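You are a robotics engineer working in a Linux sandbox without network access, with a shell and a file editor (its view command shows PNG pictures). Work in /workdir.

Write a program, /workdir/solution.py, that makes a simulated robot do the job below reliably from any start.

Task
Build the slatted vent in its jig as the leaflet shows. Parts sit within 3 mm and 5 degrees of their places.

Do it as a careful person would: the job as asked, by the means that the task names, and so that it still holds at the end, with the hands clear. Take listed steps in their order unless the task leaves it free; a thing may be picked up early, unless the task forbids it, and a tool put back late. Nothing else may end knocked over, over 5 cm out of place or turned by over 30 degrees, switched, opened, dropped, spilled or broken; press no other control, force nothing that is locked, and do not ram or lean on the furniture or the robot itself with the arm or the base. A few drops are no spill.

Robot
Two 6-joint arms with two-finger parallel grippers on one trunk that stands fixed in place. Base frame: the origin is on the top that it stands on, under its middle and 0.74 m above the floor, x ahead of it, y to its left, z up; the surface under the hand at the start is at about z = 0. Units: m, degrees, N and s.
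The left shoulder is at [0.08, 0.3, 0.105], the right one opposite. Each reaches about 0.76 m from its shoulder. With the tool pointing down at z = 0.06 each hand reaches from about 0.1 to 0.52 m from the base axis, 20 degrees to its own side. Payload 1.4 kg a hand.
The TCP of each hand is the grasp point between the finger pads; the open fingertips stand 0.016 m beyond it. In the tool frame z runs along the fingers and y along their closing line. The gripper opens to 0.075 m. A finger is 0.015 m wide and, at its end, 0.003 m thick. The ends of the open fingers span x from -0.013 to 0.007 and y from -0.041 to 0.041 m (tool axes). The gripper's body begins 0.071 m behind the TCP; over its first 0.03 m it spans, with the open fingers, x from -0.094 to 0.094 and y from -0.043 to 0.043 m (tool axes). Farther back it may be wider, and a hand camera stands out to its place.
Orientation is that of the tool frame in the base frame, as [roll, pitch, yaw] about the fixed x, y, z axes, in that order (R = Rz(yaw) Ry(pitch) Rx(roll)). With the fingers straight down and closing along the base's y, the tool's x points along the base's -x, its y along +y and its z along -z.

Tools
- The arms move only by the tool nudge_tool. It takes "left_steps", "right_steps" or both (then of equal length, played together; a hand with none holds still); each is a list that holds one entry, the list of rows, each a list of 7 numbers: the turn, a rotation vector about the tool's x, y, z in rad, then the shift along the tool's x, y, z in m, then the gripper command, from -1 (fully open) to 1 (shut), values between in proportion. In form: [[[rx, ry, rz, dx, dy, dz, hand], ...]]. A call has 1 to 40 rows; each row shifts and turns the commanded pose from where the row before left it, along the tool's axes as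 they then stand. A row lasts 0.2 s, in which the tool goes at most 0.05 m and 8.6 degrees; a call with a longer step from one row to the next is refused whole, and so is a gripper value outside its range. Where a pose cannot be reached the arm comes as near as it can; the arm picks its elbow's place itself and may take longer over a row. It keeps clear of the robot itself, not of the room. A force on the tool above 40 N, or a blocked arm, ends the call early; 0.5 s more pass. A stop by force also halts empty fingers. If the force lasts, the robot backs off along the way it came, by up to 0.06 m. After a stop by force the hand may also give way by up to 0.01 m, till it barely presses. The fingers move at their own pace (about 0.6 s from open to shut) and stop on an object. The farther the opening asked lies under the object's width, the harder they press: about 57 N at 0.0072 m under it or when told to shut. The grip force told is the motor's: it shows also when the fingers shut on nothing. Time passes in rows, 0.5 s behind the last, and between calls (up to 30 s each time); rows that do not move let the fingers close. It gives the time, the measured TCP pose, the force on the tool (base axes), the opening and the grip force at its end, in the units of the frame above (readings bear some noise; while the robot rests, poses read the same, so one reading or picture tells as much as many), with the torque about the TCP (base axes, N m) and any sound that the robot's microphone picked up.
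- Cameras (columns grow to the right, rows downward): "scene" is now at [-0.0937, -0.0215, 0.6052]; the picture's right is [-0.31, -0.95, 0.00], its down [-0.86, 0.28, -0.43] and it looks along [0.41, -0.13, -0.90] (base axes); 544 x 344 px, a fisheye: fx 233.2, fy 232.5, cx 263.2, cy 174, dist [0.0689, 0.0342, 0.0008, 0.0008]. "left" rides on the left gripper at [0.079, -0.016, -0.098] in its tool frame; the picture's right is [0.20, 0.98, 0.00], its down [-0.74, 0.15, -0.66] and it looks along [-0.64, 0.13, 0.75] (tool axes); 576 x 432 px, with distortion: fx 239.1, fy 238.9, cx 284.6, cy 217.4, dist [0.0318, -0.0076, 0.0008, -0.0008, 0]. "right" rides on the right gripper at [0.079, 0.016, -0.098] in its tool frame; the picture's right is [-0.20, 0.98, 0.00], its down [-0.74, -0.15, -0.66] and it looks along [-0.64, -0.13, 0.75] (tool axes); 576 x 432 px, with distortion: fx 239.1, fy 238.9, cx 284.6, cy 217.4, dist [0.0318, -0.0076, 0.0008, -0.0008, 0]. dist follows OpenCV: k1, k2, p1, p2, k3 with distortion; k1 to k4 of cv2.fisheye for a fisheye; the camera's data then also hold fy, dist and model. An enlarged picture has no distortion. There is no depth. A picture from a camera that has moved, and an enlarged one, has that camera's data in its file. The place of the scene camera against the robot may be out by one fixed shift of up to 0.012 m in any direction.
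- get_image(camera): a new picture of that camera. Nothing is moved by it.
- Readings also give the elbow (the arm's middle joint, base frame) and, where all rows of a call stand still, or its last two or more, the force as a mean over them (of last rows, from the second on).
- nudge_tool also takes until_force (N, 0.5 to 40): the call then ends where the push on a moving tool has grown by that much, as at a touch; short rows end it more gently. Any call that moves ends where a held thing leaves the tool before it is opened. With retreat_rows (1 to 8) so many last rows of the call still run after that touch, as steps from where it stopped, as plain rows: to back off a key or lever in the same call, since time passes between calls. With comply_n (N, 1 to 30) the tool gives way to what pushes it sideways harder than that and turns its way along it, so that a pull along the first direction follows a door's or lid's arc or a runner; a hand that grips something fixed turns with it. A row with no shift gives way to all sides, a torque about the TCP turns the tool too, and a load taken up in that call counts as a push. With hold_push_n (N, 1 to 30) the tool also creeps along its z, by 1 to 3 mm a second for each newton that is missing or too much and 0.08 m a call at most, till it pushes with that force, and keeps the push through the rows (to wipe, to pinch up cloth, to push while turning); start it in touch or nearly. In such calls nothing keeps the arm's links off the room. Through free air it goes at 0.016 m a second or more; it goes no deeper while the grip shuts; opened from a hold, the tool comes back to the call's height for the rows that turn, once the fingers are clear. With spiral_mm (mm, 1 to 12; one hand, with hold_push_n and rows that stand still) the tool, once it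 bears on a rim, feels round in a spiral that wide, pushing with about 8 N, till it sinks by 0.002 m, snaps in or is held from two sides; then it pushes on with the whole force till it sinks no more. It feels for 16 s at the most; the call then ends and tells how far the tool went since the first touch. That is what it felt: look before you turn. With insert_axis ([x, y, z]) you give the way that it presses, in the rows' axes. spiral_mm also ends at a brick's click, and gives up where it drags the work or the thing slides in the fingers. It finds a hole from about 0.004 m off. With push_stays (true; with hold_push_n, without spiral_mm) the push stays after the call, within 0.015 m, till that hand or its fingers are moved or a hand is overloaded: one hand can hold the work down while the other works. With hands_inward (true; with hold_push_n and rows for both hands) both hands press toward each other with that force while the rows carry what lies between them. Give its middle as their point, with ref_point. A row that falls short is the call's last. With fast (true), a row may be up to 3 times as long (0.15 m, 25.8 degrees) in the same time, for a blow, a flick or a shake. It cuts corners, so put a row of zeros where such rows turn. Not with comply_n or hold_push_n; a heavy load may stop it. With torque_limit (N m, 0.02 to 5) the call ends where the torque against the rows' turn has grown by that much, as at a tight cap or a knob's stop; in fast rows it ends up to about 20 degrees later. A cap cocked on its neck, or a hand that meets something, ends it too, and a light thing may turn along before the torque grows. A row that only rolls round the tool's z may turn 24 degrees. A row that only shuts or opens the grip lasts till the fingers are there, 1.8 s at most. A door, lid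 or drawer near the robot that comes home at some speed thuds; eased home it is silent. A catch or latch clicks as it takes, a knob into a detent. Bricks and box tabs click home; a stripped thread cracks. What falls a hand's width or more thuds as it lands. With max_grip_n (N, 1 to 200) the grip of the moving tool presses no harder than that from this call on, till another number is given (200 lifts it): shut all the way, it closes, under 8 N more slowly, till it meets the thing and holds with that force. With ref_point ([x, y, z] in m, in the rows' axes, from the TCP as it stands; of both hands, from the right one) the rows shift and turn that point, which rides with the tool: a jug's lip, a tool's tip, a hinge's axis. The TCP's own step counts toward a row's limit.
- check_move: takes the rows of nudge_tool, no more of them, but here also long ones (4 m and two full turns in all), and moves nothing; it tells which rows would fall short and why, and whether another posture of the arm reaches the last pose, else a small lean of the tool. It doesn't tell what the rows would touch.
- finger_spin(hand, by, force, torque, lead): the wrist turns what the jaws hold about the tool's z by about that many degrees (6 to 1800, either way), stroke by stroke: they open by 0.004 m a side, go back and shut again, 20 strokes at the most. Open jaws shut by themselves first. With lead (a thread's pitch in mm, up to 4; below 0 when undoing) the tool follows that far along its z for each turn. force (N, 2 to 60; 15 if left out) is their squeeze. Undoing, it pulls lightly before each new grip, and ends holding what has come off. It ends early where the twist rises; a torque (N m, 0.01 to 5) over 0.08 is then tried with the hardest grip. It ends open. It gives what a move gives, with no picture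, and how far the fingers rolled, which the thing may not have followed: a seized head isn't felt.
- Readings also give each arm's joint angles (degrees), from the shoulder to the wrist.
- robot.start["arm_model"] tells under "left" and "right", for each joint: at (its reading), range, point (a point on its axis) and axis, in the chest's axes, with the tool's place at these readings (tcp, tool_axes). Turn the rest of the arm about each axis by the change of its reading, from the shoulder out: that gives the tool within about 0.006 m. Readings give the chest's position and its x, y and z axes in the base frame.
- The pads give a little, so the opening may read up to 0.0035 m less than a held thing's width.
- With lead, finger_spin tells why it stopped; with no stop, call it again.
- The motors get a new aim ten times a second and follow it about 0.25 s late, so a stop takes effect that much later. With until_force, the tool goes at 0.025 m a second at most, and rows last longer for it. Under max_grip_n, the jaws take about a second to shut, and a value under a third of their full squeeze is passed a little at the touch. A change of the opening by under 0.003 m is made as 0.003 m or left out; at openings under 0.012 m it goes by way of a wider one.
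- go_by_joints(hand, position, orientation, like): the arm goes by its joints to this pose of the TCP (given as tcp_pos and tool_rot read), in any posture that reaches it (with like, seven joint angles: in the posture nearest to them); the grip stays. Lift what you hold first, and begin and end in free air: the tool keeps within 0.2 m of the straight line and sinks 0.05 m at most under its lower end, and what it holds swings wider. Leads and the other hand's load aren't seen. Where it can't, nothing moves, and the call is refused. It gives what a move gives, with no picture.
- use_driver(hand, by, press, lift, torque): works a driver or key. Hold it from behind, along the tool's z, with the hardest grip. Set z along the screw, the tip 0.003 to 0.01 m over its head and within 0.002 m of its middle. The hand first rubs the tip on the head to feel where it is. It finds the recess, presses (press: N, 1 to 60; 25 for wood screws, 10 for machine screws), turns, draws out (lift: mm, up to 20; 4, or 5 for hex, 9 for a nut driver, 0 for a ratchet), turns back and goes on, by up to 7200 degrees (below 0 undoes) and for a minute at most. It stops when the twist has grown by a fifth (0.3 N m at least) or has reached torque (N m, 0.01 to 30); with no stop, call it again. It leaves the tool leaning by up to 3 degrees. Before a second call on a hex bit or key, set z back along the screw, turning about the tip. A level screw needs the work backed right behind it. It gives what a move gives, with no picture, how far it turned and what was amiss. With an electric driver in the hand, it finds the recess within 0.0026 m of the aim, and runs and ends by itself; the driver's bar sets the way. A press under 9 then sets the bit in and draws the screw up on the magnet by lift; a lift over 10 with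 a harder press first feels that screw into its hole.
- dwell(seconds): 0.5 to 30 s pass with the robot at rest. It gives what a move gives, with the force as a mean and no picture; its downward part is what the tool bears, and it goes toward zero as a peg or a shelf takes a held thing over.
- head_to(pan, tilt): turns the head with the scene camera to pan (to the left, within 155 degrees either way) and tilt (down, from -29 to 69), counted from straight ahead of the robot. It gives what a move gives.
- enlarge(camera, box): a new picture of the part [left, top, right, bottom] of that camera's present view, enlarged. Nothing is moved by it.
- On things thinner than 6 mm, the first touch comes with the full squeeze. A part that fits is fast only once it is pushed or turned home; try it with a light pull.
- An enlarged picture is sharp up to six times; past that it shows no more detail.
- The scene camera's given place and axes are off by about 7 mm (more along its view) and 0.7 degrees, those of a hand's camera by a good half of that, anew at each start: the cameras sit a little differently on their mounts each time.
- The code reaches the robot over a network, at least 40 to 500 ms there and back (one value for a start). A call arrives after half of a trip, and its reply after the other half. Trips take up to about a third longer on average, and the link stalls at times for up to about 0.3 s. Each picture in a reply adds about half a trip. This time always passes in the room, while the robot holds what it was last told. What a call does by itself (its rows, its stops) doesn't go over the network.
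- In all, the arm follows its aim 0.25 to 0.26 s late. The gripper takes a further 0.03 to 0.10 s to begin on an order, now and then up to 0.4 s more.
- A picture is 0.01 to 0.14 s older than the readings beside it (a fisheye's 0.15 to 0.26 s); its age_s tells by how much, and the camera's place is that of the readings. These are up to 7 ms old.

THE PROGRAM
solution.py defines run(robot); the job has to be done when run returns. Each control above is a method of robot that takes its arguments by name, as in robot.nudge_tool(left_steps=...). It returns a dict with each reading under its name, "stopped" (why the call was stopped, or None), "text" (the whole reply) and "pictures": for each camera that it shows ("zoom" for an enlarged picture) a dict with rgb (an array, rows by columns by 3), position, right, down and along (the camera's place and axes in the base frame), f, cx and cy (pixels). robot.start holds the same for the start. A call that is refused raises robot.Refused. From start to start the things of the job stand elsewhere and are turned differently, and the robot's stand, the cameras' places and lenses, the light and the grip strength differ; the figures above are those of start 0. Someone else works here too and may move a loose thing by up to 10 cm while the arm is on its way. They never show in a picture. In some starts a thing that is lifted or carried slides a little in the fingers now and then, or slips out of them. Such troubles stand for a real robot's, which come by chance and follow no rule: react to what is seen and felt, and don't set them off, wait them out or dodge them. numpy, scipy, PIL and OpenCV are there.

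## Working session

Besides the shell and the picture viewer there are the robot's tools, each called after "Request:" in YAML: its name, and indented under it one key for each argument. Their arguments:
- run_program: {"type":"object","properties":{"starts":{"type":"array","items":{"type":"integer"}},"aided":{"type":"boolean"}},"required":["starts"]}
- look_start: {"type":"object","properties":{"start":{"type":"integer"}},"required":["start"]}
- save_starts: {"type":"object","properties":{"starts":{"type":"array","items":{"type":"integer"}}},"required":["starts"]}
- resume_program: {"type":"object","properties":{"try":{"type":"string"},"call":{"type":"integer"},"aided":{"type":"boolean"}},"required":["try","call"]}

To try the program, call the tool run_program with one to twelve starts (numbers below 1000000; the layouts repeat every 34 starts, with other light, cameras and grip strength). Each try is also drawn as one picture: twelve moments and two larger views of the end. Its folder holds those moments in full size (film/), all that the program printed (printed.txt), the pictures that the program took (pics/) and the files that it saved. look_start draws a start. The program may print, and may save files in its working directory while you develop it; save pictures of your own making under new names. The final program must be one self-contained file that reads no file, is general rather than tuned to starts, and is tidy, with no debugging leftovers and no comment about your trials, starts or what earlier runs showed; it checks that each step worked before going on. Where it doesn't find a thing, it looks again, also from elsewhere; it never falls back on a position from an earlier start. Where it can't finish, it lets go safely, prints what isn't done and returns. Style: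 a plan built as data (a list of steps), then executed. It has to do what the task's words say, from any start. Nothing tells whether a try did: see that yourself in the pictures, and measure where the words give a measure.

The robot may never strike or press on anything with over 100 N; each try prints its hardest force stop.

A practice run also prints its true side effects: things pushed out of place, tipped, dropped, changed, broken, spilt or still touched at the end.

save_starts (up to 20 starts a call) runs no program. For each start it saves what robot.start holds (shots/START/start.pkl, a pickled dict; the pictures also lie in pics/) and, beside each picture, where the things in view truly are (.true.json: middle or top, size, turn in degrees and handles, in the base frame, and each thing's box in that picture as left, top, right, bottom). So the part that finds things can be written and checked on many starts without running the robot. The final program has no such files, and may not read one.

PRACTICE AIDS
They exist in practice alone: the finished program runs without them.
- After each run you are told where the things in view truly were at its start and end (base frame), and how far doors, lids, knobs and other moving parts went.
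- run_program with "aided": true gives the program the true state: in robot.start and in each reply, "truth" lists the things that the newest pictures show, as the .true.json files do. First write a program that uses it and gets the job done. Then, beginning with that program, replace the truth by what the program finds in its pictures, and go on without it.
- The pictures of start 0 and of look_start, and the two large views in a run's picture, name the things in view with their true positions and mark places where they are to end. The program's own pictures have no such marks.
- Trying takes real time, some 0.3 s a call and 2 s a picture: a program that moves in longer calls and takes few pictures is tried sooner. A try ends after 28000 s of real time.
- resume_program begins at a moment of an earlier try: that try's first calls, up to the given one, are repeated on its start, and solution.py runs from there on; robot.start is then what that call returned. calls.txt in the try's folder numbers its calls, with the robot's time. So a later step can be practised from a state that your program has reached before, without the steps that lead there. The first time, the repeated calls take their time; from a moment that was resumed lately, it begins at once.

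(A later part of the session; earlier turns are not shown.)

```bash
cd /workdir && cat src/h_bench.py
```

```text
# ---------------------------------------------------------------- what is known of the bench

class Bench:
    """The fixtures, the loose and the seated parts, and the looks that keep their poses true."""

    HEAD_ANGLES = ((0, 57), (-12, 62), (12, 52))
    SURVEY_STRIPS = (-0.52, -0.18, 0.1, 0.4)
    CLEARLY_ABSENT, CLEARLY_THERE = -4, 3

    def __init__(self, robot, arms):
        self.robot, self.arms = robot, arms
        self.fixtures = [Body("stand", shape, pose(), exact=False) for shape in STAND]
        self.loose, self.seated, self.mistaken = [], {}, []
        self.jig = self.scene = self.lens = None
        self.has_changed = False

    def things(self):
        return self.fixtures + self.loose + list(self.seated.values())

    def bodies(self):
        return self.things() + [body for arm in self.arms for body in arm.bodies + [arm.held] if body]

    def missing(self, kind):
        return kind.count - sum(getattr(body, "kind", None) is kind for body in self.bodies())

    def forget(self, part):
        """Notes that a loose part is not where it was thought to be."""
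        self.loose.remove(part)
        part.attach(None, part.cov)
        self.mistaken.append(part)

    def seat(self, step):
        """Where the step's part belongs, given how the parts that take it have come to lie."""
        home = self.jig.T @ step.home
        if not step.anchors:
            return home
        planned = np.array([apply(self.jig.T, point) for _, point in step.anchors])
        actual = np.array([apply(self.seated[host].world @ inv(STEPS[host].home), point) for host, point in step.anchors])
        (a, b), (c, d) = (planned[-1] - planned[0])[:2], (actual[-1] - actual[0])[:2]
        twist = rot("z", np.arctan2(a * d - b * c, a * c + b * d) / DEG)
        return pose(actual.mean(0) * (1, 1, 0)) @ twist @ pose(-planned.mean(0) * (1, 1, 0)) @ home

    def way_out(self, step):
        return self.jig.T[:3, :3] @ step.way_out

    def is_home(self, step):
        part = self.seated.get(step.name)
        return part is not None and part.stand_out < (3 if part.presses < 3 else 4.5) * MM

    def headroom(self, part):
        """How far a part can safely be raised, in view of the shelves."""
        shelves, points = [body for body in self.fixtures if body.name == "shelf"], apply(part.world, part.shape.points)
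        is_beneath = Obstacles(shelves).distances(points * (1, 1, 0) + SHELF_UNDERSIDE * UP, floor=False).min() < 0.012
        return SHELF_UNDERSIDE - 0.02 - points[:, 2].max() if is_beneath else np.inf

    def free_places(self, kind):
        """The poses at which the kind's holder, if it has one, can take a part."""
        places = [fixture.T @ place for holder in HOLDERS for fixture in self.fixtures for place in holder.places
                  if holder.kind is kind and fixture.name == holder.name]
        return [T for T in places if all(apart(T, part.world)[0] > 0.015 for part in self.loose)]

    def presence(self, part, views):
        """How much better the views are explained with the part than without it."""
        others = [body for body in self.bodies() if body is not part]
        around = [thing for thing in self.things() if thing.exact and thing is not part]
        return (Fit(views, around + [part], others + [part], []).run((3,)).evidence()
                - Fit(views, around, others, []).run((3,)).evidence())

    # -- with the scene camera

    def zoom(self, points, margin=0.0):
        """An enlarged scene view that holds the given points."""
        points = (points[:, None] + box(both(margin), both(margin), [0])).reshape(-1, 3)
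        pixels = project(self.lens, apply(inv(self.scene.T), points))
        size = np.array(self.lens["rgb"].shape[1::-1])
        low = np.clip(pixels.min(0), 0, size - 20)
        high = np.clip(pixels.max(0), low + 20, size)
        picture = self.robot.enlarge(camera="scene", box=[int(edge) for edge in (*low, *high)])
        return View(picture["pictures"]["zoom"], self.scene)

    def _overview(self):
        views = [self.zoom(box((0.12, 0.6), (y - 0.19, y + 0.19), (0, 0.05))) for y in self.SURVEY_STRIPS]
        return Survey(views, self.mistaken)

    def find_jig(self):
        """Turns the head to the bench, from one angle after another till it finds the jig."""
        for pan, tilt in self.HEAD_ANGLES:
            self.robot.head_to(pan=pan, tilt=tilt)
            self.robot.dwell(seconds=0.5)
            self.lens = self.robot.get_image(camera="scene")["pictures"]["scene"]
            self.scene = Frame(camera_pose(self.lens), cov=spread((6, 6, 8), 0.8))
            survey = self._overview()
            found = survey.find_fixture("jig", JIG, [], camera=self.scene)
            if found:
                self.jig, self.scene.cov = found[0], spread(0.3, 0.03)
                survey.keep_to_bench(self.jig)
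                found += [Body("shelf", shape, pose(), self.jig, exact=False) for shape in SHELVES]
                self.fixtures += [body for body in found + [survey.find_leaflet(self.jig)] if body]
                return self.find_missing(survey, may_have_fallen=False)
        raise Setback("the jig is not to be seen")

    def survey(self):
        """Looks over the whole bench: forgets the parts that have gone, and searches for them."""
        survey = self._overview()
        survey.keep_to_bench(self.jig)
        self.has_changed = False
        self.loose = [part for part in self.loose if part.parent or self._still_there(survey, part)]
        self.find_missing(survey)

    def _still_there(self, survey, part):
        others = [thing for thing in self.things() if thing is not part]
        fit = Fit(survey.views, [part], self.bodies(), [part]).run((6, 4))
        fit.undo()
        return fit.support()[0] > 0.36 and survey.fills(part, others)

    def find_missing(self, survey, may_have_fallen=True):
        """Searches a survey for the holders and the parts whose places are not known."""
        offered = [holder.kind for holder in HOLDERS]
        for kind in sorted(KIT, key=lambda kind: kind in offered):
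            if kind in offered:
                self._find_holder(survey, HOLDERS[offered.index(kind)])
            while self.missing(kind) > 0 and (part := survey.find_part(kind, self.bodies(), may_have_fallen)):
                self.loose.append(part)

    def _find_holder(self, survey, holder):
        fixture = next((body for body in self.fixtures if body.name == holder.name), None)
        if fixture is None:
            found = survey.find_fixture(holder.name, holder.shape, self.bodies(), holder) or []
            self.fixtures += found[:1]
            parts = found[1:]
        elif self.missing(holder.kind) > 0:
            views = [self.zoom(fixture.corners(), 0.02)]
            parts = [Part(holder.kind, inv(fixture.T) @ T, fixture) for T in self.free_places(holder.kind)]
            parts = [part for part in parts if self.presence(part, views) > self.CLEARLY_THERE]
        else:
            parts = []
        for part in parts[:self.missing(holder.kind)]:
            part.cov = spread((0.4, 0.3, 0.05), (0.8, 0.8 if part.kind is DOWEL else 0.05, 0.2))
            self.loose.append(part)

    def check_frame(self):
        """Forgets the seated parts that have left their seats."""
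        views, parts = [self.zoom(apply(self.jig.T, box(both(0.11), both(0.175), (0, 0.08))))], list(self.seated.values())
        Fit(views, [self.jig] + parts, self.bodies(), [self.scene] + parts).run((5, 3))
        for name, part in list(self.seated.items()):
            if self.presence(part, views) < 3 * self.CLEARLY_ABSENT:
                print(f"The {name} has left its seat.")
                del self.seated[name]

    def find_in_seat(self, step, least):
        """Counts a missing part as seated if its presence in the step's guides is above `least`."""
        if step.name not in self.seated and self.missing(step.kind) > 0:
            part = Part(step.kind, shifted(self.seat(step), self.way_out(step) * 0.8))
            if self._fit_in_guides(part, step, [self.zoom(part.corners(), 0.04)]) > least:
                self.seated[step.name] = part

    def _fit_in_guides(self, part, step, views):
        """Fits a part somewhere between where it is thought to be and the step's seat; gives its presence there."""
        home, axis = self.seat(step), unit(self.way_out(step))
        home = min((home @ twin for twin in step.kind.twins), key=lambda T: apart(T, part.T)[1])
        farthest = max((part.T[:3, 3] - home[:3, 3]) @ axis, 0)
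        length, width, _ = part.shape.high
        hanging = [rot(about, sign * min(3 * MM / half / DEG, 10)) for about, half in (("y", length), ("x", width))
                   for sign in (-1, 1)]
        guesses = ([part.T] + [shifted(home, axis * out) for out in np.arange(0, farthest + 4 * MM, 4 * MM)]
                   + [shifted(home @ tilt, axis * 3 * MM) for tilt in hanging if step.nestle.any()])
        bodies, scores = [body for body in self.bodies() if body is not part] + [part], []
        for T in guesses:
            part.T, part.cov = T, spread(0.7, 0.5)
            Fit(views, [part], bodies, [part]).run((5, 3))
            scores.append((self.presence(part, views), part.T))
        presence, part.T = max(scores, key=lambda entry: entry[0])
        part.cov, part.stand_out = spread(0.3, 0.15), ((part.corners() - apply(home, part.shape.corners)) @ axis).max()
        return presence

    # -- with a hand's camera

    def look(self, arm, near=None):
        """Fits the hand's pose, what it holds and the things round it; the scene camera helps at the points `near`."""
        views, bodies, eye = [arm.view()], self.bodies(), arm.camera.world[:3, 3]
        offered = [other.held for other in self.arms if other.held and other.held.is_adrift]
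        watched = [thing for thing in self.things() + offered if thing.exact
                   and np.linalg.norm(thing.corners() - eye, axis=1).min() < 0.4]
        adrift = [thing for thing in watched if getattr(thing, "is_adrift", False)]
        doubt = np.sqrt(np.trace(arm.tool.cov[:3, :3])) / 0.12 + np.sqrt(np.trace(arm.tool.cov[3:, 3:]))
        reach = int(np.clip(2.5 * doubt * views[0].lens["f"], 12, 50))
        Fit(views, [thing for thing in watched if thing not in adrift], bodies, [arm.tool]).run((reach, 6), search=True)
        if near is not None:
            views.append(self.zoom(near, 0.035))
        for part in adrift:
            Fit(views, [part], bodies, [part]).run((20, 6), search=True)
        held = [arm.held] if arm.held else []
        if held:
            self._follow_load(arm.held, views, bodies)
        movable = [thing for thing in watched if thing is not self.jig] + held + [self.scene] * (len(views) - 1)
        fit = Fit(views, watched + held, bodies, [arm.tool] + movable).run((5, 3))
        arm.tool.cov = fit.cov_of(arm.tool)
        arm.learn()
        for part in self.loose:
            support, count = fit.support(part)
            if part.parent is None and count >= 40 and support < 0.3 and not part.was_missed:
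                self.has_changed = part.was_missed = True
        return fit

    def survey_by_hand(self, arm):
        survey = Survey([arm.plain_view()], self.mistaken)
        survey.keep_to_bench(self.jig)
        self.find_missing(survey)

    @staticmethod
    def _follow_load(part, views, bodies):
        """Puts a held part where it was gripped or last slid to, unless the views clearly show a new slide."""
        def evidence_at(T):
            part.T = T
            return Fit(views, [part], bodies, [part]).run((5,)).evidence()

        evidence, grip = max(((evidence_at(T), T) for T in part.grips), key=lambda entry: entry[0])
        cov, sideways = part.cov, min(5, part.shape.high[0] / MM / 2)
        part.T, part.cov = grip, cov + spread_from(pose(-FINGERTIP) @ grip, spread((sideways, 0, 5), (0, 4, 0)))
        slid = Fit(views, [part], bodies, [part]).run((24, 8, 5), search=True)
        if slid.support()[0] > 0.38 and slid.evidence() > evidence + 0.1 * abs(evidence) + 3:
            grip = step_pose(step_between(pose(), part.T @ inv(grip)) * (1, 0, 1, 0, 1, 0)) @ grip
            part.grips[1:] = [grip]
        part.T, part.cov = grip, cov

    def watch_load(self, arm, near=None):
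        """Looks, and makes sure that the part is still in the fingers."""
        if not arm.has_load:
            raise Setback(f"the {arm.held.name} has slipped out")
        return self.look(arm, near)

    @staticmethod
    def take(arm, part):
        """Notes that the fingers have closed on the part, which puts it midway between their pads."""
        part.attach(arm.tool, None)
        normal = max(part.T[:3, 1:3].T, key=lambda axis: abs(axis[1]))
        square = pose(FINGERTIP) @ pose(rotation=turn(np.cross(normal, (0, np.sign(normal[1]), 0)))) @ pose(-FINGERTIP)
        part.T = square @ part.T
        part.T[1, 3] = 0
        lengthwise = np.clip(part.shape.high[0] / MM / 70, 0.8, 1.6)
        doubt = spread((lengthwise, 0.3, 0.7), (0.4, 0.6, 0.3))
        part.cov = spread_from(pose(-FINGERTIP) @ part.T, doubt)
        part.grips, part.is_adrift, arm.held = [part.T], False, part

    def check_seated(self, arm, step):
        """Makes sure that a part which has been let go is in its seat, and finds how far it still stands out."""
        part = self.seated[step.name]
        released = part.T
        part.T = min((self.seat(step) @ twin for twin in step.kind.twins), key=lambda T: apart(T, released)[1])
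        part.cov = spread(0.7, 0.5)
        views = self.look(arm, part.corners()).views
        part.T = released
        if self._fit_in_guides(part, step, views) < self.CLEARLY_ABSENT:
            del self.seated[step.name]
            raise Setback(f"the {step.name} is not in its seat")
```

```bash
cd /workdir && cat src/i_grip.py
```

```text
# ---------------------------------------------------------------- holds

# A hold gives the tool's pose in the part's frame, and the part's equal turns with which it may be used.
# A stand is how an arm takes or gives up a hold at one place: with which of those turns, with what tilt
# and opening of the hand, and how far short of home.
Hold = namedtuple("Hold", "cost tool twins")
Stand = namedtuple("Stand", "cost arm hold twin tilt opening short")
LIFT = 0.075
TILTS = (0, 4, -4, 8, -8, 12, -12)


def cheapest(options, count=None):
    return sorted(filter(None, options), key=lambda option: option.cost)[:count]


def width_in(kind, tool):
    """How wide a part is between the fingers of a tool at this pose in the part's frame."""
    return kind.shape.size_in(inv(tool))[1]


def upright_twins(kind):
    return [twin for twin in kind.twins if twin[2, 2] > 0.9]


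def hold_from_above(top, depth, offset, heading, lean):
    height = top - depth + 5.6 * MM * abs(np.sin(lean * DEG))
    return pointing_down((offset, 0, height), heading, lean) @ pose(-FINGERTIP)


def holds(kind):
    """The holds in which a part can be seated: upright, by its faces."""
    twins = upright_twins(kind)
    return cheapest(Hold(abs(offset) / 25 + abs(lean) / 20,
                         hold_from_above(kind.shape.high[2], kind.grip_depth * MM, offset * MM, heading, lean), twins)
                    for offset, lean, heading in itertools.product(kind.grip_offsets, kind.leans, (0, 180)[:3 - min(len(twins), 2)]))


def resting_holds(part):
    """The holds of a part from above, however it rests."""
    posture = posture_of(part)
    length, _, height = part.shape.size_in(posture)
    depth, reach = min(height - 2.4 * MM, 16 * MM), min(length / 2 - 7 * MM, 0.1)
    return cheapest(Hold(abs(share) * reach / 0.06 + abs(lean) / 20,
                         inv(posture) @ hold_from_above(height / 2, depth, share * reach, heading, lean), [pose()])
                    for share, lean, heading in itertools.product(np.linspace(-0.9, 0.9, 7), (0, 15, -15, 30), (0, 180)))


def tilted(tool, degrees):
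    """The tool, tipped to one side about its fingertips."""
    return tool @ pose(FINGERTIP) @ rot("x", degrees) @ pose(-FINGERTIP)


def drawn_back(tool, distance):
    return tool @ pose((0, 0, -distance))


def reach_cost(arm, tool):
    room = room_of(arm.joints_for(tool)) / DEG
    return np.inf if room < 2.5 else max(0.0, 10 - room) / 5


def clearance_cost(clearance):
    return np.inf if clearance < 0 else max(0.0, 1 - clearance / (4 * MM))


def sight_cost(arm, tool, height, obstacles):
    """The cost of things that hide from the hand's camera the point that much above the fingertips."""
    ray = np.linspace(apply(tool, FINGERTIP) + height * UP, (tool @ arm.camera.T)[:3, 3], 20)
    return 1.5 * (obstacles.distances(ray).min() < 0)


def clearance_coming_down(arm, tool, opening, obstacles):
    joints = arm.joints_for(tool)
    return min(arm.clearance(arm.raised(joints, height), opening, obstacles) for height in (0, 0.015, 0.03))


def lifted(arm, tool, height, opening, obstacles):
    """Readings that hold the tool that much higher, with a clear way there; or None. Where it must, the hand leans out."""
    start = arm.joints_for(tool)
    for share in (0, 0.2, 0.4, 0.6, 0.8, 1):
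        straight = arm.joints_for(shifted(tool, (0, 0, (1 - share) * height)))
        way = np.linspace(arm.raised(straight, share * height), start, 6)[:max(1, int(height / 0.022))]
        if (room_of(straight) >= min(room_of(start), 6 * DEG) - DEG
                and all(arm.clearance(joints, opening, obstacles) >= 0 for joints in way)):
            return way[0]
    return None


# ---------------------------------------------------------------- ways

# A way brings a part to its seat, or nearer to it. Its legs are done in turn.
Way = namedtuple("Way", "cost legs")
Pick = namedtuple("Pick", "part stand")
Seat = namedtuple("Seat", "step stand")
HandOver = namedtuple("HandOver", "place giver stand")
Push = namedtuple("Push", "part stand shift")
LetDown = namedtuple("LetDown", "arm")
NO_WAY = Way(9.0, [])


class Planner:
    """Chooses the part, the hands and the holds for a step, and the routes through the air."""

    TUCKED = np.array([0, -10, 85, 82, 0, 0]) * DEG
    RUN_UP = 0.06

    def __init__(self, bench):
        self.bench = bench
        self.failed = []

    def obstacles(self, without=None):
        return Obstacles([thing for thing in self.bench.things() if thing is not without])

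    def distrust(self, way):
        """Makes the holds of a way that has failed less welcome."""
        self.failed += [leg.stand for leg in way.legs[:1] if not isinstance(leg, LetDown)]

    def _doubt(self, arm, hold):
        return 0.7 * sum(stand.arm is arm and np.allclose(stand.hold.tool, hold.tool) for stand in self.failed)

    def way_for(self, step):
        """What to do next for a step. Fallen parts come first: those that lie in the way, then those that it can use."""
        for arm in self.bench.arms:
            if arm.held:
                return (arm.held.kind is step.kind and self.way_from_hand(step, arm)) or self.way_to_rest(arm)
        if step.name in self.bench.seated:
            return self.way_to_press(step)
        room = Obstacles([Part(step.kind, shifted(self.bench.seat(step), self.bench.way_out(step) * share)) for share in (0, 1)])
        for part in self.bench.loose:
            if part.is_adrift and part.kind is not step.kind and room.distances(
                    apply(part.world, part.shape.points), floor=False).min() < 5 * MM:
                for take in cheapest(self._takes(part, resting_holds(part), 1), 1):
                    return Way(take.cost, [Pick(part, take)])
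        parts = [part for part in self.bench.loose if part.kind is step.kind]
        for group in ([part for part in parts if part.is_adrift], [part for part in parts if not part.is_adrift]):
            upright = [part for part in group if posture_of(part)[2, 2] > 0.9]
            way = self.straight_way(step, upright)
            if way.cost > 4:
                way = self.way_by_spot(step, upright, way.cost - 2 if way.legs else way.cost) or way
            if not way.legs:
                way = self.way_by_both_hands(step, group) or way
            if way.cost > 5:
                way = self.way_to_rake(group) or way
            if way.legs:
                return way
        raise Setback(f"no hand can bring the {step.name} to its place")

    # -- stands

    def stand_at(self, arm, kind, T, hold, obstacles, budget, tilts=TILTS):
        """The best stand for this hold of a part that rests at T, or None."""
        best, base = None, hold.cost + self._doubt(arm, hold)
        for stand in cheapest(Stand(base + abs(tilt) / 4 + reach_cost(arm, tilted(T @ twin @ hold.tool, tilt)),
                                    arm, hold, twin, tilt, None, 0)
                              for twin, tilt in itertools.product(hold.twins, tilts) if base + abs(tilt) / 4 < budget):
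            if stand.cost >= budget:
                break
            tool = tilted(T @ stand.twin @ hold.tool, stand.tilt)
            sight = sight_cost(arm, tool, 0.028, obstacles)
            for spare, extra in ((20 * MM, 0), (13 * MM, 0.3)):
                opening = width_in(kind, hold.tool) + spare
                cost = stand.cost + sight + extra + clearance_cost(clearance_coming_down(arm, tool, opening, obstacles))
                if cost < budget and lifted(arm, tool, LIFT, opening, obstacles) is not None:
                    best, budget = stand._replace(cost=cost, opening=opening), cost
        return best

    def stand_in_seat(self, arm, step, hold, obstacles, budget):
        """The best stand for bringing the step's part to its seat in this hold, or None."""
        home, way_out = self.bench.seat(step), self.bench.way_out(step)
        opening = max(width_in(step.kind, hold.tool) + 10 * MM, 14 * MM)
        best = None
        for twin in hold.twins if hold.cost < budget else []:
            tool = home @ twin @ hold.tool
            entry = home @ step.way_in[0] @ twin @ hold.tool
            reach = hold.cost + max(reach_cost(arm, tool), reach_cost(arm, shifted(entry, (0, 0, 0.01))))
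            for short in np.arange(0, 0.6 * np.linalg.norm(way_out), 2 * MM):
                if reach + short / 0.01 >= budget:
                    break
                joints = arm.joints_for(shifted(tool, unit(way_out) * short))
                cost = reach + short / 0.01 + clearance_cost(arm.clearance(joints, opening, obstacles) + MM)
                if cost < budget and lifted(arm, entry, LIFT / 2, opening, obstacles) is not None:
                    best, budget = Stand(cost, arm, hold, twin, 0, opening, short), cost
        return best

    def stand_to_touch(self, part, points, obstacles):
        """The best stand for leading the shut fingertips through these points, or None."""
        options = [(abs(lean) / 20 + abs(side) / 20, arm,
                    [pointing_down(point, heading, lean, side) @ pose(-FINGERTIP) for point in points])
                   for arm, heading, lean, side in itertools.product(self.bench.arms, range(0, 360, 15), (0, 15, -15, 30, 40),
                                                                     (0, 15, -15, 30, -30, 40, -40))]
        best, budget = None, 6
        for cost, arm, tools in sorted(options, key=lambda option: option[0]):
            if cost < budget:
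                cost += reach_cost(arm, tools[0]) + reach_cost(arm, tools[-1])
            if cost < budget:
                cost += clearance_cost(min([clearance_coming_down(arm, tools[0], 0, self.obstacles())]
                                           + [arm.clearance(arm.joints_for(tool), 0, obstacles) for tool in tools[1:]]))
            if cost < budget and lifted(arm, tools[0], LIFT, 0, obstacles) is not None:
                best, budget = Stand(cost, arm, Hold(0, inv(part.world) @ tools[0], []), pose(), 0, 0, 0), cost
        return best

    def _takes(self, part, choice, count):
        """For each arm, the best few stands for taking a part where it rests."""
        obstacles, tilts = self.obstacles(), TILTS if part.parent is None else (0,)
        return [stand for arm in self.bench.arms for stand in cheapest(
            (self.stand_at(arm, part.kind, part.world, hold, obstacles, 6, tilts) for hold in choice), count)]

    # -- ways with one hand

    def straight_way(self, step, parts):
        """Takes one of the parts straight to the step's seat."""
        best = NO_WAY
        for part in parts:
            obstacles, others = self.obstacles(), self.obstacles(without=part)
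            for hold, arm in itertools.product(holds(step.kind), self.bench.arms):
                change = 0.4 * arm.is_parked - hold.cost
                take = self.stand_at(arm, step.kind, part.world, hold, obstacles, best.cost - 0.4 * arm.is_parked,
                                     TILTS if part.parent is None else (0,))
                give = take and self.stand_in_seat(arm, step, hold, others, best.cost - take.cost - change)
                if give:
                    best = Way(take.cost + give.cost + change, [Pick(part, take), Seat(step, give)])
        return best

    def _spots(self, part, posture, jig_too):
        """Poses for the part on the bench, or on the empty middle of the jig too, with their distances; the nearest first."""
        jig, (length, width, height), found = self.bench.jig.T, part.shape.size_in(posture), []
        on_jig = jig @ pose((0, 0, JIG_TOP * MM))
        on_bench = [pose((x, jig[1, 3] + y, 0)) for x in np.arange(0.13, 0.52, 0.025) for y in np.arange(-0.5, 0.55, 0.05)]
        arms = [Body("arm", LINK_SHAPES[0], pose(base)) for base in ARM_BASE.values()]
        around = Obstacles([thing for thing in self.bench.things() if thing is not part] + arms)
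        outline = box(np.linspace(*both(length / 2), 24), both(width / 2), [0])
        for place, yaw in itertools.product([on_jig] * jig_too + on_bench, range(0, 360, 15)):
            T = place @ rot("z", yaw)
            column = np.vstack([apply(T, outline) + UP * z for z in (0.016 if place is on_jig else 0.003, SHELF_UNDERSIDE)])
            if around.distances(column, floor=False).min() > 0.015:
                found.append((np.linalg.norm(T[:2, 3] - (jig[:2, 3] + part.world[:2, 3]) / 2), shifted(T, UP * height / 2) @ posture))
        return sorted(found, key=lambda entry: entry[0])

    def _putting_down(self, kind, T, drop=6 * MM):
        return interim_step(kind, inv(self.bench.jig.T) @ T, drop)

    def way_by_spot(self, step, parts, budget):
        """Sets a part down where a second hold can take it to the seat; or None."""
        kind, best = step.kind, None
        for part in parts if kind not in (SLAT, DOWEL) else []:
            others = self.obstacles(without=part)
            lasts = cheapest((self.stand_in_seat(arm, step, hold, others, 3)
                              for hold, arm in itertools.product(holds(kind)[:16], self.bench.arms)), 3)
            takes = cheapest(self._takes(part, holds(kind), 4), 4)
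            for distance, T in self._spots(part, pose(), True) if takes and lasts else []:
                for take, last in itertools.product(takes, lasts):
                    cost = 0.3 * take.cost - take.hold.cost + last.cost - last.hold.cost + 3 * distance + 0.3 * (take.arm is not last.arm)
                    give = self.stand_at(take.arm, kind, T, take.hold, others, budget - cost - last.hold.cost, (0,))
                    again = give and self.stand_at(last.arm, kind, T, last.hold, others, budget - cost - give.cost, (0,))
                    if again:
                        budget = cost + give.cost + again.cost
                        best = Way(max(budget, take.cost), [Pick(part, take), Seat(self._putting_down(kind, T), give)])
        return best

    def way_to_rest(self, arm):
        """Puts what an arm holds into a free place of its holder, on a free spot, or else straight down."""
        part, obstacles, hold = arm.held, self.obstacles(), Hold(0, inv(arm.held.T), [pose()])
        posture = min(all_postures(part.kind), key=lambda posture: (posture @ hold.tool)[2, 2])
        steps = [self._putting_down(part.kind, T) for _, T in self._spots(part, posture, False)]
        if posture[2, 2] > 0.9:
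            steps = [self._putting_down(part.kind, T, 12 * MM) for T in self.bench.free_places(part.kind)] + steps
            hold = hold._replace(twins=upright_twins(part.kind))
        gives = ((step, self.stand_in_seat(arm, step, hold, obstacles, budget))
                 for budget, step in itertools.product((2, 6), steps))
        for step, give in itertools.islice((entry for entry in gives if entry[1]), 12):
            entry = self.bench.seat(step) @ step.way_in[0] @ give.twin @ hold.tool
            if self.route(arm, lifted(arm, entry, LIFT / 2, arm.opening, obstacles)):
                return Way(give.cost, [Seat(step, give)])
        return Way(NO_WAY.cost, [LetDown(arm)])

    def way_to_press(self, step):
        """Presses on a seated part where it stands out most."""
        part, axis = self.bench.seated[step.name], unit(self.bench.way_out(step))
        along = part.world[:3, 0] * np.sign(part.world[:3, 0] @ axis)
        top = part.world[:3, 3] + axis * part.shape.high[2]
        for share in (0.6, 0.4, 0):
            point = top + along * share * (part.shape.high[0] - 5 * MM) + 5 * MM * UP
            stand = self.stand_to_touch(part, [point, point - axis * part.stand_out], self.obstacles(without=part))
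            if stand:
                shift = self.bench.jig.T[:3, :3] @ step.nestle * 2.5 - axis * (part.stand_out + 4 * MM) - 5 * MM * UP
                return Way(stand.cost, [Push(part, stand, shift)])
        raise Setback(f"no hand can press the {step.name} home")

    def way_to_rake(self, parts):
        """Pushes a part that is hard to take over the bench, to where it is easier; or None."""
        def ease(part):
            choice = holds(part.kind) if posture_of(part)[2, 2] > 0.9 else resting_holds(part)
            return min((take.cost for take in self._takes(part, choice, 1)), default=NO_WAY.cost)

        options = []
        for part in parts:
            now, posture, T, others = ease(part), posture_of(part), part.T, self.obstacles(without=part)
            rest, size = part.world @ inv(posture), part.shape.size_in(posture)
            for angle, length in itertools.product(range(0, 360, 45), (0.045, 0.09)) if part.parent is None and now > 2 else []:
                local = rot("z", angle)[:3, 0]
                way, half = unit(rest[:3, :3] @ local * (1, 1, 0)), 0.5 / np.abs(local / size).max()
                swept = np.vstack([part.shape.points[::5] @ T[:3, :3].T + T[:3, 3] + way * far
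                                   for far in np.arange(0.01, length + 0.012, 0.01)])
                if others.distances(swept + 3 * MM * UP, floor=False).min() < 0:
                    continue
                part.T = shifted(T, way * length)
                after, part.T = ease(part) + 10 * length + 0.3 * (angle % 180 != 90), T
                for gap in (0.012, 0.018) if after < now - 0.5 else []:
                    start = rest[:3, 3] - way * (half + gap) + UP * (min(6 * MM, 0.55 * size[2]) - size[2] / 2)
                    stand = self.stand_to_touch(part, np.linspace(start, start + way * (gap + length), 4), others)
                    options.append(stand and Way(after + stand.cost / 2, [Push(part, stand, way * (gap + length))]))
        return next(iter(cheapest(options)), None)

    # -- ways with both hands

    def way_by_both_hands(self, step, parts):
        """Takes a part as it lies and passes it to the other hand, if possible in a hold fit for the seat; or None."""
        pairs = []
        for part in parts:
            others = self.obstacles(without=part)
            lasts = [self.stand_in_seat(arm, step, hold, others, 5) or Stand(hold.cost + 5, arm, hold, pose(), 0, 0, 0)
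                     for hold, arm in itertools.product(holds(step.kind)[:24], self.bench.arms)]
            pairs += [(take, last, [Pick(part, take)])
                      for take, last in itertools.product(self._takes(part, resting_holds(part), 24), lasts)]
        return self._passing(step.kind, pairs)

    def way_from_hand(self, step, arm):
        """Seats the part that an arm holds, or passes it to a hand that can; or None."""
        obstacles, hold = self.obstacles(), Hold(0, inv(arm.held.T), upright_twins(step.kind))
        give = self.stand_in_seat(arm, step, hold, obstacles, 5)
        if give:
            return Way(give.cost, [Seat(step, give)])
        first = Stand(0, arm, hold, pose(), 0, arm.opening + 0.02, 0)
        lasts = cheapest(self.stand_in_seat(other, step, hold, obstacles, 5)
                         for hold, other in itertools.product(holds(step.kind), self.bench.arms))
        return self._passing(step.kind, [(first, last, []) for last in lasts])

    def _passing(self, kind, pairs):
        """The way through the cheapest pair of stands in which a part can pass from one hand to the other, or None."""
        pairs = sorted((pair for pair in pairs if pair[0].arm is not pair[1].arm), key=lambda pair: pair[0].cost + pair[1].cost)
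        for (first, last, legs), twin in itertools.product(pairs[:600], kind.twins[::1 + len(kind.twins) // 24]):
            stand = last._replace(twin=twin, opening=width_in(kind, last.hold.tool) + 22 * MM)
            place = self._meeting_place(kind, first, stand) if self._hands_fit(first, stand) else None
            if place is not None:
                return Way(first.cost, legs + [HandOver(place, first.arm, stand)])
        return None

    def _hands_fit(self, first, second):
        """Whether two hands keep clear of each other while one comes up to a part and the other leaves it."""
        for away, near in ((0, 0), (0, 0.02), (0.02, 0), (0, 0.045), (0.045, 0)):
            T = inv(drawn_back(first.hold.tool, away)) @ drawn_back(second.twin @ second.hold.tool, near)
            if (first.arm.gap_to(second.arm, T, first.opening, second.opening) < 6 * MM
                    or second.arm.gap_to(first.arm, inv(T), second.opening, first.opening) < 6 * MM):
                return False
        return True

    def _meeting_place(self, kind, *stands):
        """A pose of the part in the air at which both hands, each from its own side, reach it with ease; or None."""
        obstacles, options = self.obstacles(), []
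        for yaw, pitch, roll in itertools.product(range(0, 360, 30), range(-60, 61, 30), range(0, 360, 15)):
            R = rot("z", yaw) @ rot("y", pitch) @ rot("x", roll)
            tools = [(stand.arm, R @ stand.twin @ stand.hold.tool) for stand in stands]
            if all(tool[2, 2] < 0.1 and tool[1, 2] * ARM_BASE[arm.hand][1] < 0 for arm, tool in tools):
                for place in ((0.26, 0, 0.2), (0.34, 0, 0.17)):
                    ends = [(arm, arm.joints_for(drawn_back(shifted(tool, place), back)))
                            for arm, tool in tools for back in (0, self.RUN_UP)]
                    options.append((min(room_of(joints) for _, joints in ends), shifted(R, place), ends))
        for room, T, ends in sorted(options, key=lambda option: -option[0]):
            if (room > 8 * DEG and obstacles.distances(apply(T, kind.shape.points[::5])).min() > 0.02
                    and all(arm.clearance(joints, 0.06, obstacles) > 0.012 for arm, joints in ends)):
                return T
        return None

    # -- routes

    def route(self, arm, goal):
        """Readings that lead clear of everything to the goal, or None. From beneath a shelf the hand first draws back."""
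        if goal is None:
            return None
        other = [body for each in self.bench.arms if each is not arm for body in each.bodies + [each.held] if body]
        obstacles = Obstacles(self.bench.things() + other)
        load = apply(arm.held.T, arm.held.shape.points[::5]) if arm.held else None

        def clearance(joints):
            gap = arm.clearance(joints, arm.opening, obstacles)
            if load is not None:
                points = apply(arm.pose_at(joints), load)
                own = [Body("link", shape, T) for shape, T in zip(LINK_SHAPES[:2], link_poses(arm.hand, joints))]
                gap = min(gap, obstacles.distances(points).min() - 3 * MM, Obstacles(own).distances(points).min() - 5 * MM)
            return gap

        def tucked(joints, share):
            return joints + share * (self.TUCKED - joints) * [0, 1, 1, 1, 1, 0]

        ends = [(arm.pose_at(joints)[:3, 3], clearance(joints)) for joints in (arm.joints, goal)]
        starts = [arm.joints] + [arm.joints_for(shifted(arm.tool.T, (-back, 0, 0))) for back in (0.04, 0.08, 0.13)]
        tucks = sorted(itertools.product((0, 0.15, 0.35, 0.6, 1), repeat=2), key=sum)
        least, best = -8 * MM, None
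        for start, (first, last) in itertools.product([start for start in starts if room_of(start) > 0] or starts[:1], tucks):
            path, worst = [arm.joints, start, tucked(start, first), tucked(goal, last), goal], 0.0
            for joints in (joints for a, b in zip(path, path[1:])
                           for joints in np.linspace(a, b, int(np.abs(b - a).max() / (2.5 * DEG)) + 2)[1:]):
                place = arm.pose_at(joints)[:3, 3]
                need = min(0.015, *(gap - 2 * MM + 0.2 * np.linalg.norm(place - end) for end, gap in ends))
                worst = min(worst, clearance(joints) - need)
                if worst <= least:
                    break
            if worst > least:
                least, best = worst, path[1:]
            if least == 0:
                break
        return best
```

```bash
cd /workdir && cat src/j_do.py
```

```text
# ---------------------------------------------------------------- working a held part into its seat

class Seating:
    """Brings the part that an arm holds from above its seat down into it."""

    GAP = 7 * MM
    PUSHES = ((2, None), (4, None), (5, "shift"), (6, "wiggle"), (5, "shift"), (8, "wiggle"), (7, "shift"), (10, "wiggle"))

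    def __init__(self, bench, step, stand):
        self.bench, self.step, self.stand, self.arm, self.part = bench, step, stand, stand.arm, stand.arm.held
        way_out = bench.way_out(step)
        self.axis, self.slide = unit(way_out), np.linalg.norm(way_out)
        heights = apply(bench.seat(step) @ stand.twin, self.part.shape.corners) @ self.axis
        self.lowest = self.part.shape.corners[heights < heights.min() + 0.3 * MM]

    def underside(self):
        """The corners of the part that go in first, in the tool's frame."""
        return apply(self.part.T, self.lowest)

    def tool(self, way=pose()):
        return self.bench.seat(self.step) @ way @ self.stand.twin @ inv(self.part.T)

    def tool_out(self, out, aside=0):
        return shifted(self.tool(), self.axis * out + aside)

    def entry(self):
        return self.tool(self.step.way_in[0])

    def look(self):
        self.bench.watch_load(self.arm, apply(self.entry(), self.underside()))

    def still_out(self):
        corners = apply(self.part.T, self.part.shape.corners)
        return (apply(self.arm.tool.T, corners) - apply(self.tool(), corners))[:, 2].max() / self.axis[2]

    def has_entered(self):
        return self.still_out() < self.slide - 2.2 * MM

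    def wiggle(self, size, aside=0):
        arm = self.arm
        arm.wiggle(arm.landing(self.tool_out(self.still_out(), aside), self.underside(), arm.SHOULDER | arm.FINE)[0], size)

    def enter(self):
        """Sets the part on the mouth of its guides and works it in; tells whether it has entered."""
        arm = self.arm
        arm.go([arm.raised(arm.joints_for(self.entry()), self.GAP)], pace=0.01)
        arm.settle(arm.landing(self.entry(), self.underside(), arm.SHOULDER | arm.FINE)[0], arm.FINE)
        shoulder = arm.aim(self.look, self.entry, self.underside, self.step.kind.play * MM / 2)
        arm.way_back = self.axis
        arm.lower(shoulder + 7 * MM / arm.lever(arm.joints))
        if len(self.step.way_in) > 1:
            arm.follow([arm.joints_for(self.tool(way)) for way in self.step.way_in[1:]], pace=0.002)
        self.look()
        for size in (0.7, 1.3):
            if not self.has_entered():
                self.wiggle(size)
                arm.lower(arm.joints[1] + 2 * MM / arm.lever(arm.joints))
                self.look()
        return self.has_entered()

    def aside(self, count, remedy):
        """How far to the side the part is pressed in this push; the later the push, the more firmly."""
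        nestle = self.bench.jig.T[:3, :3] @ self.step.nestle * min(1 + count / 2, 2.5)
        along = self.part.world[:3, 0]
        downhill = along * (-np.sign(along[2]) if abs(along[2]) > 0.6 * DEG else (-1) ** (count // 2))
        shift = downhill * (2.5 * MM + 0.3 * np.linalg.norm(nestle)) * (remedy == "shift")
        return (nestle + shift) * (self.still_out() < self.slide - 2.7 * MM)

    def push_home(self):
        """Pushes the part home, or nearly. Where one end hangs, it eases off and shifts the part towards the other."""
        arm, short = self.arm, self.stand.short
        for count, (push, remedy) in enumerate(self.PUSHES):
            aside = self.aside(count, remedy)
            if aside.any():
                arm.relax()
                eased = min(self.still_out() + 0.7 * MM, self.slide - 3.8 * MM)
                arm.follow(arm.line(self.tool_out(eased, aside)), pace=0.002)
            arm.follow(arm.line(self.tool_out(short - push * MM, aside)), pace=0.005)
            if remedy == "wiggle":
                self.wiggle(0.7, aside)
            self.look()
            if self.still_out() < 1.2 * short + 2.5 * MM:
                return True
            if self.still_out() > self.slide - 1.4 * MM:
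                return False
        return self.still_out() < short + 7.5 * MM

    def back_out(self):
        self.arm.follow(self.arm.line(self.tool_out(self.slide + 3 * MM)), pace=0.004)
        self.arm.way_back = None

    def run(self):
        for _ in range(4):
            if self.enter() and self.push_home():
                return
            self.back_out()
        raise Setback(f"the {self.step.name} does not go in")


# ---------------------------------------------------------------- doing the job

class Builder:
    """Carries out the steps of the plan, and sets right what goes wrong."""

    # Places of the left hand from the jig (x, y, z, heading, least lean); the right hand's are their mirror images.
    BEARINGS = ((0, 0.1, 0.17, -20, 18), (0.02, 0.04, 0.12, -70, 18))
    LOOKOUTS = ((0.11, 0.2, 0.12, -90, 0), (-0.04, 0.18, 0.13, -90, 0), (0.04, 0.28, 0.13, 0, 0), (-0.03, 0.33, 0.13, 70, 0))
    TURNS_FOR_A_STEP = 14

    def __init__(self, robot):
        self.troubles = (Setback, robot.Refused, np.linalg.LinAlgError)
        self.arms = [Arm(robot, hand) for hand in HANDS]
        self.bench = Bench(robot, self.arms)
        self.planner = Planner(self.bench)
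        self.turns = Counter()

    def prepare(self):
        for arm in self.arms:
            arm.calibrate_camera()
            arm.go([arm.raised(arm.joints, 0.1), arm.parked])
            arm.fall_in_step()
        self.bench.find_jig()
        for arm, place in itertools.product(self.arms, self.BEARINGS):
            self.look_from(arm, *place)

    # -- getting about

    def travel(self, arm, goal):
        route = self.planner.route(arm, goal)
        if not route:
            raise Setback(f"the {arm.hand} arm has no clear way")
        arm.go(route, pace=0.03 if arm.held else 0.04)

    def withdraw(self, arm, distance):
        """Takes the hand back the way it came in, and a little up."""
        tool = shifted(arm.tool.T, arm.way_back * distance)
        line = arm.line(tool) if room_of(arm.joints_for(tool)) > DEG else [arm.raised(arm.joints, distance)]
        rise = lifted(arm, tool, 0.015, arm.opening, self.planner.obstacles())
        arm.way_back = None
        arm.follow(line + [arm.raised(line[-1], 0.015) if rise is None else rise], pace=0.008)

    def park(self, but=None):
        for arm in sorted(self.arms, key=lambda arm: arm.held is not None):
            if arm is not but and not arm.is_parked:
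                self.travel(arm, arm.parked)
            if arm is not but and not arm.in_step:
                arm.fall_in_step()

    def look_from(self, arm, x, y, z, heading, least_lean):
        """Takes the hand to a place, if it can get there, and looks; tells whether it did."""
        side = np.sign(ARM_BASE[arm.hand][1])
        for lean in range(least_lean, 31, 6):
            tool = pointing_down(apply(self.bench.jig.T, (x, side * y, z)), side * heading, lean)
            if reach_cost(arm, tool) < np.inf and arm.clearance(arm.joints_for(tool), arm.opening, self.planner.obstacles()) > 0.01:
                self.park(but=arm)
                self.travel(arm, arm.joints_for(tool))
                self.bench.look(arm)
                return True
        return False

    def search(self):
        """Looks over the bench with the scene camera and then, while parts are missing, with the hands' cameras."""
        self.park()
        self.bench.survey()
        for arm, place in itertools.product(self.arms, self.LOOKOUTS):
            if any(self.bench.missing(kind) > 0 for kind in KIT) and self.look_from(arm, *place):
                self.bench.survey_by_hand(arm)

    def approach(self, part, stand, sink=0.0):
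        """Steers the fingers by sight to their stand at a part, from above."""
        arm = stand.arm
        tips = FINGERTIP + box(both(0.015), both(stand.opening / 2), [0])

        def tool():
            return tilted(part.world @ stand.hold.tool, stand.tilt)

        def look():
            support, count = self.bench.look(arm).support(part)
            if part in self.bench.loose and part.parent is None and count >= 15 and support < 0.3:
                self.bench.forget(part)
                raise Setback(f"the {part.name} is not where it was")
            if self.bench.has_changed:
                raise Setback("a part has been moved")

        self.park(but=arm)
        arm.asked_opening = stand.opening
        self.travel(arm, lifted(arm, tool(), LIFT, stand.opening, self.planner.obstacles()))
        look()
        arm.go([arm.raised(arm.joints_for(tool()), part.kind.grip_depth * MM + 0.012)])
        shoulder = arm.aim(look, tool, lambda: tips, 1.5 * MM)
        arm.way_back = UP
        for _ in range(3):
            arm.lower(shoulder + sink / arm.lever(arm.joints))
            look()
            shoulder = arm.landing(tool(), tips, arm.SHOULDER)[0][1]
            left = (shoulder - arm.joints[1]) * arm.lever(arm.joints)
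            if left > 12 * MM:
                raise Setback(f"something is in the way of the {arm.hand} hand")
            if left < 1.5 * MM - sink:
                break

    @staticmethod
    def close_on(part, stand):
        stand.arm.set_opening(0)
        return -4 * MM < stand.arm.opening - width_in(part.kind, stand.hold.tool) < 2.5 * MM

    @staticmethod
    def let_go(arm, opening):
        """Opens the fingers without strain in the arm."""
        arm.relax()
        arm.set_opening(opening)
        arm.held = None

    # -- the legs of a way

    def pick(self, part, stand):
        arm, is_thin = stand.arm, part.shape.size_in(part.world)[2] < 0.01
        part.T = part.T @ stand.twin
        self.approach(part, stand, sink=2 * MM * is_thin)
        if not self.close_on(part, stand):
            self.bench.forget(part)
            raise Setback(f"the fingers did not close on the {part.name}")
        self.bench.loose.remove(part)
        self.bench.take(arm, part)
        self.bench.watch_load(arm)
        obstacles, start, top = self.planner.obstacles(), arm.tool.T.copy(), min(LIFT, self.bench.headroom(part))
        rise = [lifted(arm, start, share * top, arm.opening, obstacles) for share in (0.1, 0.2, 0.4, 0.7, 1)]
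        arm.follow([joints for joints in rise if joints is not None] or [arm.raised(arm.joints, top)], pace=0.012)
        arm.way_back = None
        self.bench.watch_load(arm)

    def seat(self, step, stand):
        arm, part, bench = stand.arm, stand.arm.held, self.bench
        seating = Seating(bench, step, stand)
        self.park(but=arm)
        self.travel(arm, lifted(arm, seating.entry(), LIFT / 2, arm.opening, self.planner.obstacles()))
        bench.watch_load(arm)
        seating.run()
        self.let_go(arm, stand.opening)
        part.attach(None, spread(1, 1))
        if step.name in STEPS:
            bench.seated[step.name] = part
        else:
            part.T = bench.seat(step) @ stand.twin
            part.cov, part.was_missed = on_a_top(part.T, 2, 1, 0.05), False
            bench.loose.append(part)
        self.withdraw(arm, (part.kind.grip_depth + 8) * MM)
        if step.name in STEPS:
            bench.check_seated(arm, step)
        else:
            bench.look(arm)

    def hand_over(self, place, giver, stand):
        arm, part, bench = stand.arm, giver.held, self.bench
        hold, clear = stand.twin @ stand.hold.tool, (part.kind.grip_depth + 14) * MM
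        self.travel(giver, giver.joints_for(place @ inv(part.T)))
        bench.watch_load(giver)
        grip, grip_cov = part.T, part.cov
        part.is_adrift, part.cov = True, grip_cov + spread_from(grip, giver.tool.cov) + spread(3, 1.5)
        arm.asked_opening = stand.opening
        self.travel(arm, arm.joints_for(drawn_back(part.world @ hold, Planner.RUN_UP)))
        arm.way_back = -arm.tool.T[:3, 2]
        for back in (clear, clear, clear / 2, 0, 0):
            support, count = bench.look(arm).support(part)
            if support < 0.3 or not giver.has_load:
                raise Setback(f"the {part.name} is not to be seen in the {giver.hand} hand")
            arm.follow(arm.line(drawn_back(part.world @ hold, back)), pace=0.005)
        bench.look(arm)
        if not self.close_on(part, stand):
            raise Setback(f"the fingers did not close on the {part.name}")
        part.T = part.T @ stand.twin
        bench.take(arm, part)
        arm.way_back, giver.way_back = None, -giver.tool.T[:3, 2]
        self.let_go(giver, giver.opening + 0.02)
        self.withdraw(giver, Planner.RUN_UP)
        bench.watch_load(arm)

    def push(self, part, stand, shift):
        arm, bench = stand.arm, self.bench
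        step = next((STEPS[name] for name, seated in bench.seated.items() if seated is part), None)
        self.approach(part, stand)
        arm.follow(arm.line(shifted(arm.tool.T, shift)), pace=0.005)
        if step:
            part.presses += 1
            arm.wiggle(arm.joints, 0.5)
        else:
            part.T, bench.has_changed = shifted(part.T, shift - unit(shift) * 0.01), True
        arm.way_back = unit(2 * UP - unit(shift))
        self.withdraw(arm, 0.025)
        if step:
            bench.check_seated(arm, step)

    def let_down(self, arm):
        """Lowers the held part till it meets what is beneath it, and leaves it there."""
        obstacles, points = self.planner.obstacles(), apply(arm.held.world, arm.held.shape.points[::5])
        drop = next(drop for drop in np.arange(0, 1, 2 * MM) if obstacles.distances(points - drop * UP).min() <= 0)
        arm.follow(arm.line(shifted(arm.tool.T, -drop * UP)), pace=0.005)
        self.let_go(arm, arm.opening + 10 * MM)
        arm.way_back, self.bench.has_changed = UP, True
        self.withdraw(arm, 0.03)

    def carry_out(self, way):
        actions = {Pick: self.pick, Seat: self.seat, HandOver: self.hand_over, Push: self.push, LetDown: self.let_down}
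        try:
            for leg in way.legs:
                actions[type(leg)](*leg)
        except Setback:
            self.planner.distrust(way)
            raise

    # -- after a setback

    def free_hands(self):
        """Draws the hands back, puts down what they hold, and parks them."""
        for arm in self.arms:
            if not arm.is_parked:
                arm.relax()
            if arm.has_load:
                arm.held.is_adrift = False
            else:
                arm.held = None
                arm.set_opening(max(arm.opening + 10 * MM, arm.asked_opening) if arm.asked_opening == 0 else arm.asked_opening)
            if arm.way_back is not None:
                self.withdraw(arm, 0.06 if arm.held else 0.035)
        for arm in self.arms:
            if arm.held:
                self.carry_out(self.planner.way_to_rest(arm))
        self.park()

    def recover(self, step):
        """Frees the hands, and finds out anew where everything is."""
        self.free_hands()
        self.bench.check_frame()
        self.bench.find_in_seat(step, Bench.CLEARLY_THERE)
        self.search()
        self.bench.find_in_seat(step, Bench.CLEARLY_ABSENT / 2)

    # -- the steps

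    def undone(self):
        return [step for step in PLAN if not self.bench.is_home(step)]

    def advance(self, step):
        """Brings a part to the step's seat, or nearer to it."""
        bench, part = self.bench, self.bench.seated.get(step.name)
        if part and part.presses >= 3:
            bench.loose.append(bench.seated.pop(step.name))
            part.presses, part.is_adrift = 0, True
        if bench.has_changed or bench.missing(step.kind) > 0:
            self.search()
        self.carry_out(self.planner.way_for(step))
        if not self.undone():
            self.park()
            bench.check_frame()

    def attempt(self, action, *arguments):
        """Tells whether the action went through without a setback."""
        try:
            action(*arguments)
            return True
        except self.troubles as trouble:
            print(f"Setback: {trouble}.")
            return False

    def build(self):
        """Works at the first step that is not done, till all are done or one has had all its turns."""
        while (steps := self.undone()) and self.turns[steps[0].name] < self.TURNS_FOR_A_STEP:
            self.turns[steps[0].name] += 1
            if not self.attempt(self.advance, steps[0]):
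                any(self.attempt(self.recover, steps[0]) for _ in range(3))


def run(robot):
    builder = Builder(robot)
    if builder.attempt(builder.prepare) or builder.bench.jig:
        builder.build()
        any(builder.attempt(builder.free_hands) for _ in range(3))
    undone = ", ".join(step.name for step in builder.undone())
    print(f"Not done: {undone}." if undone else "The vent is built.")
```

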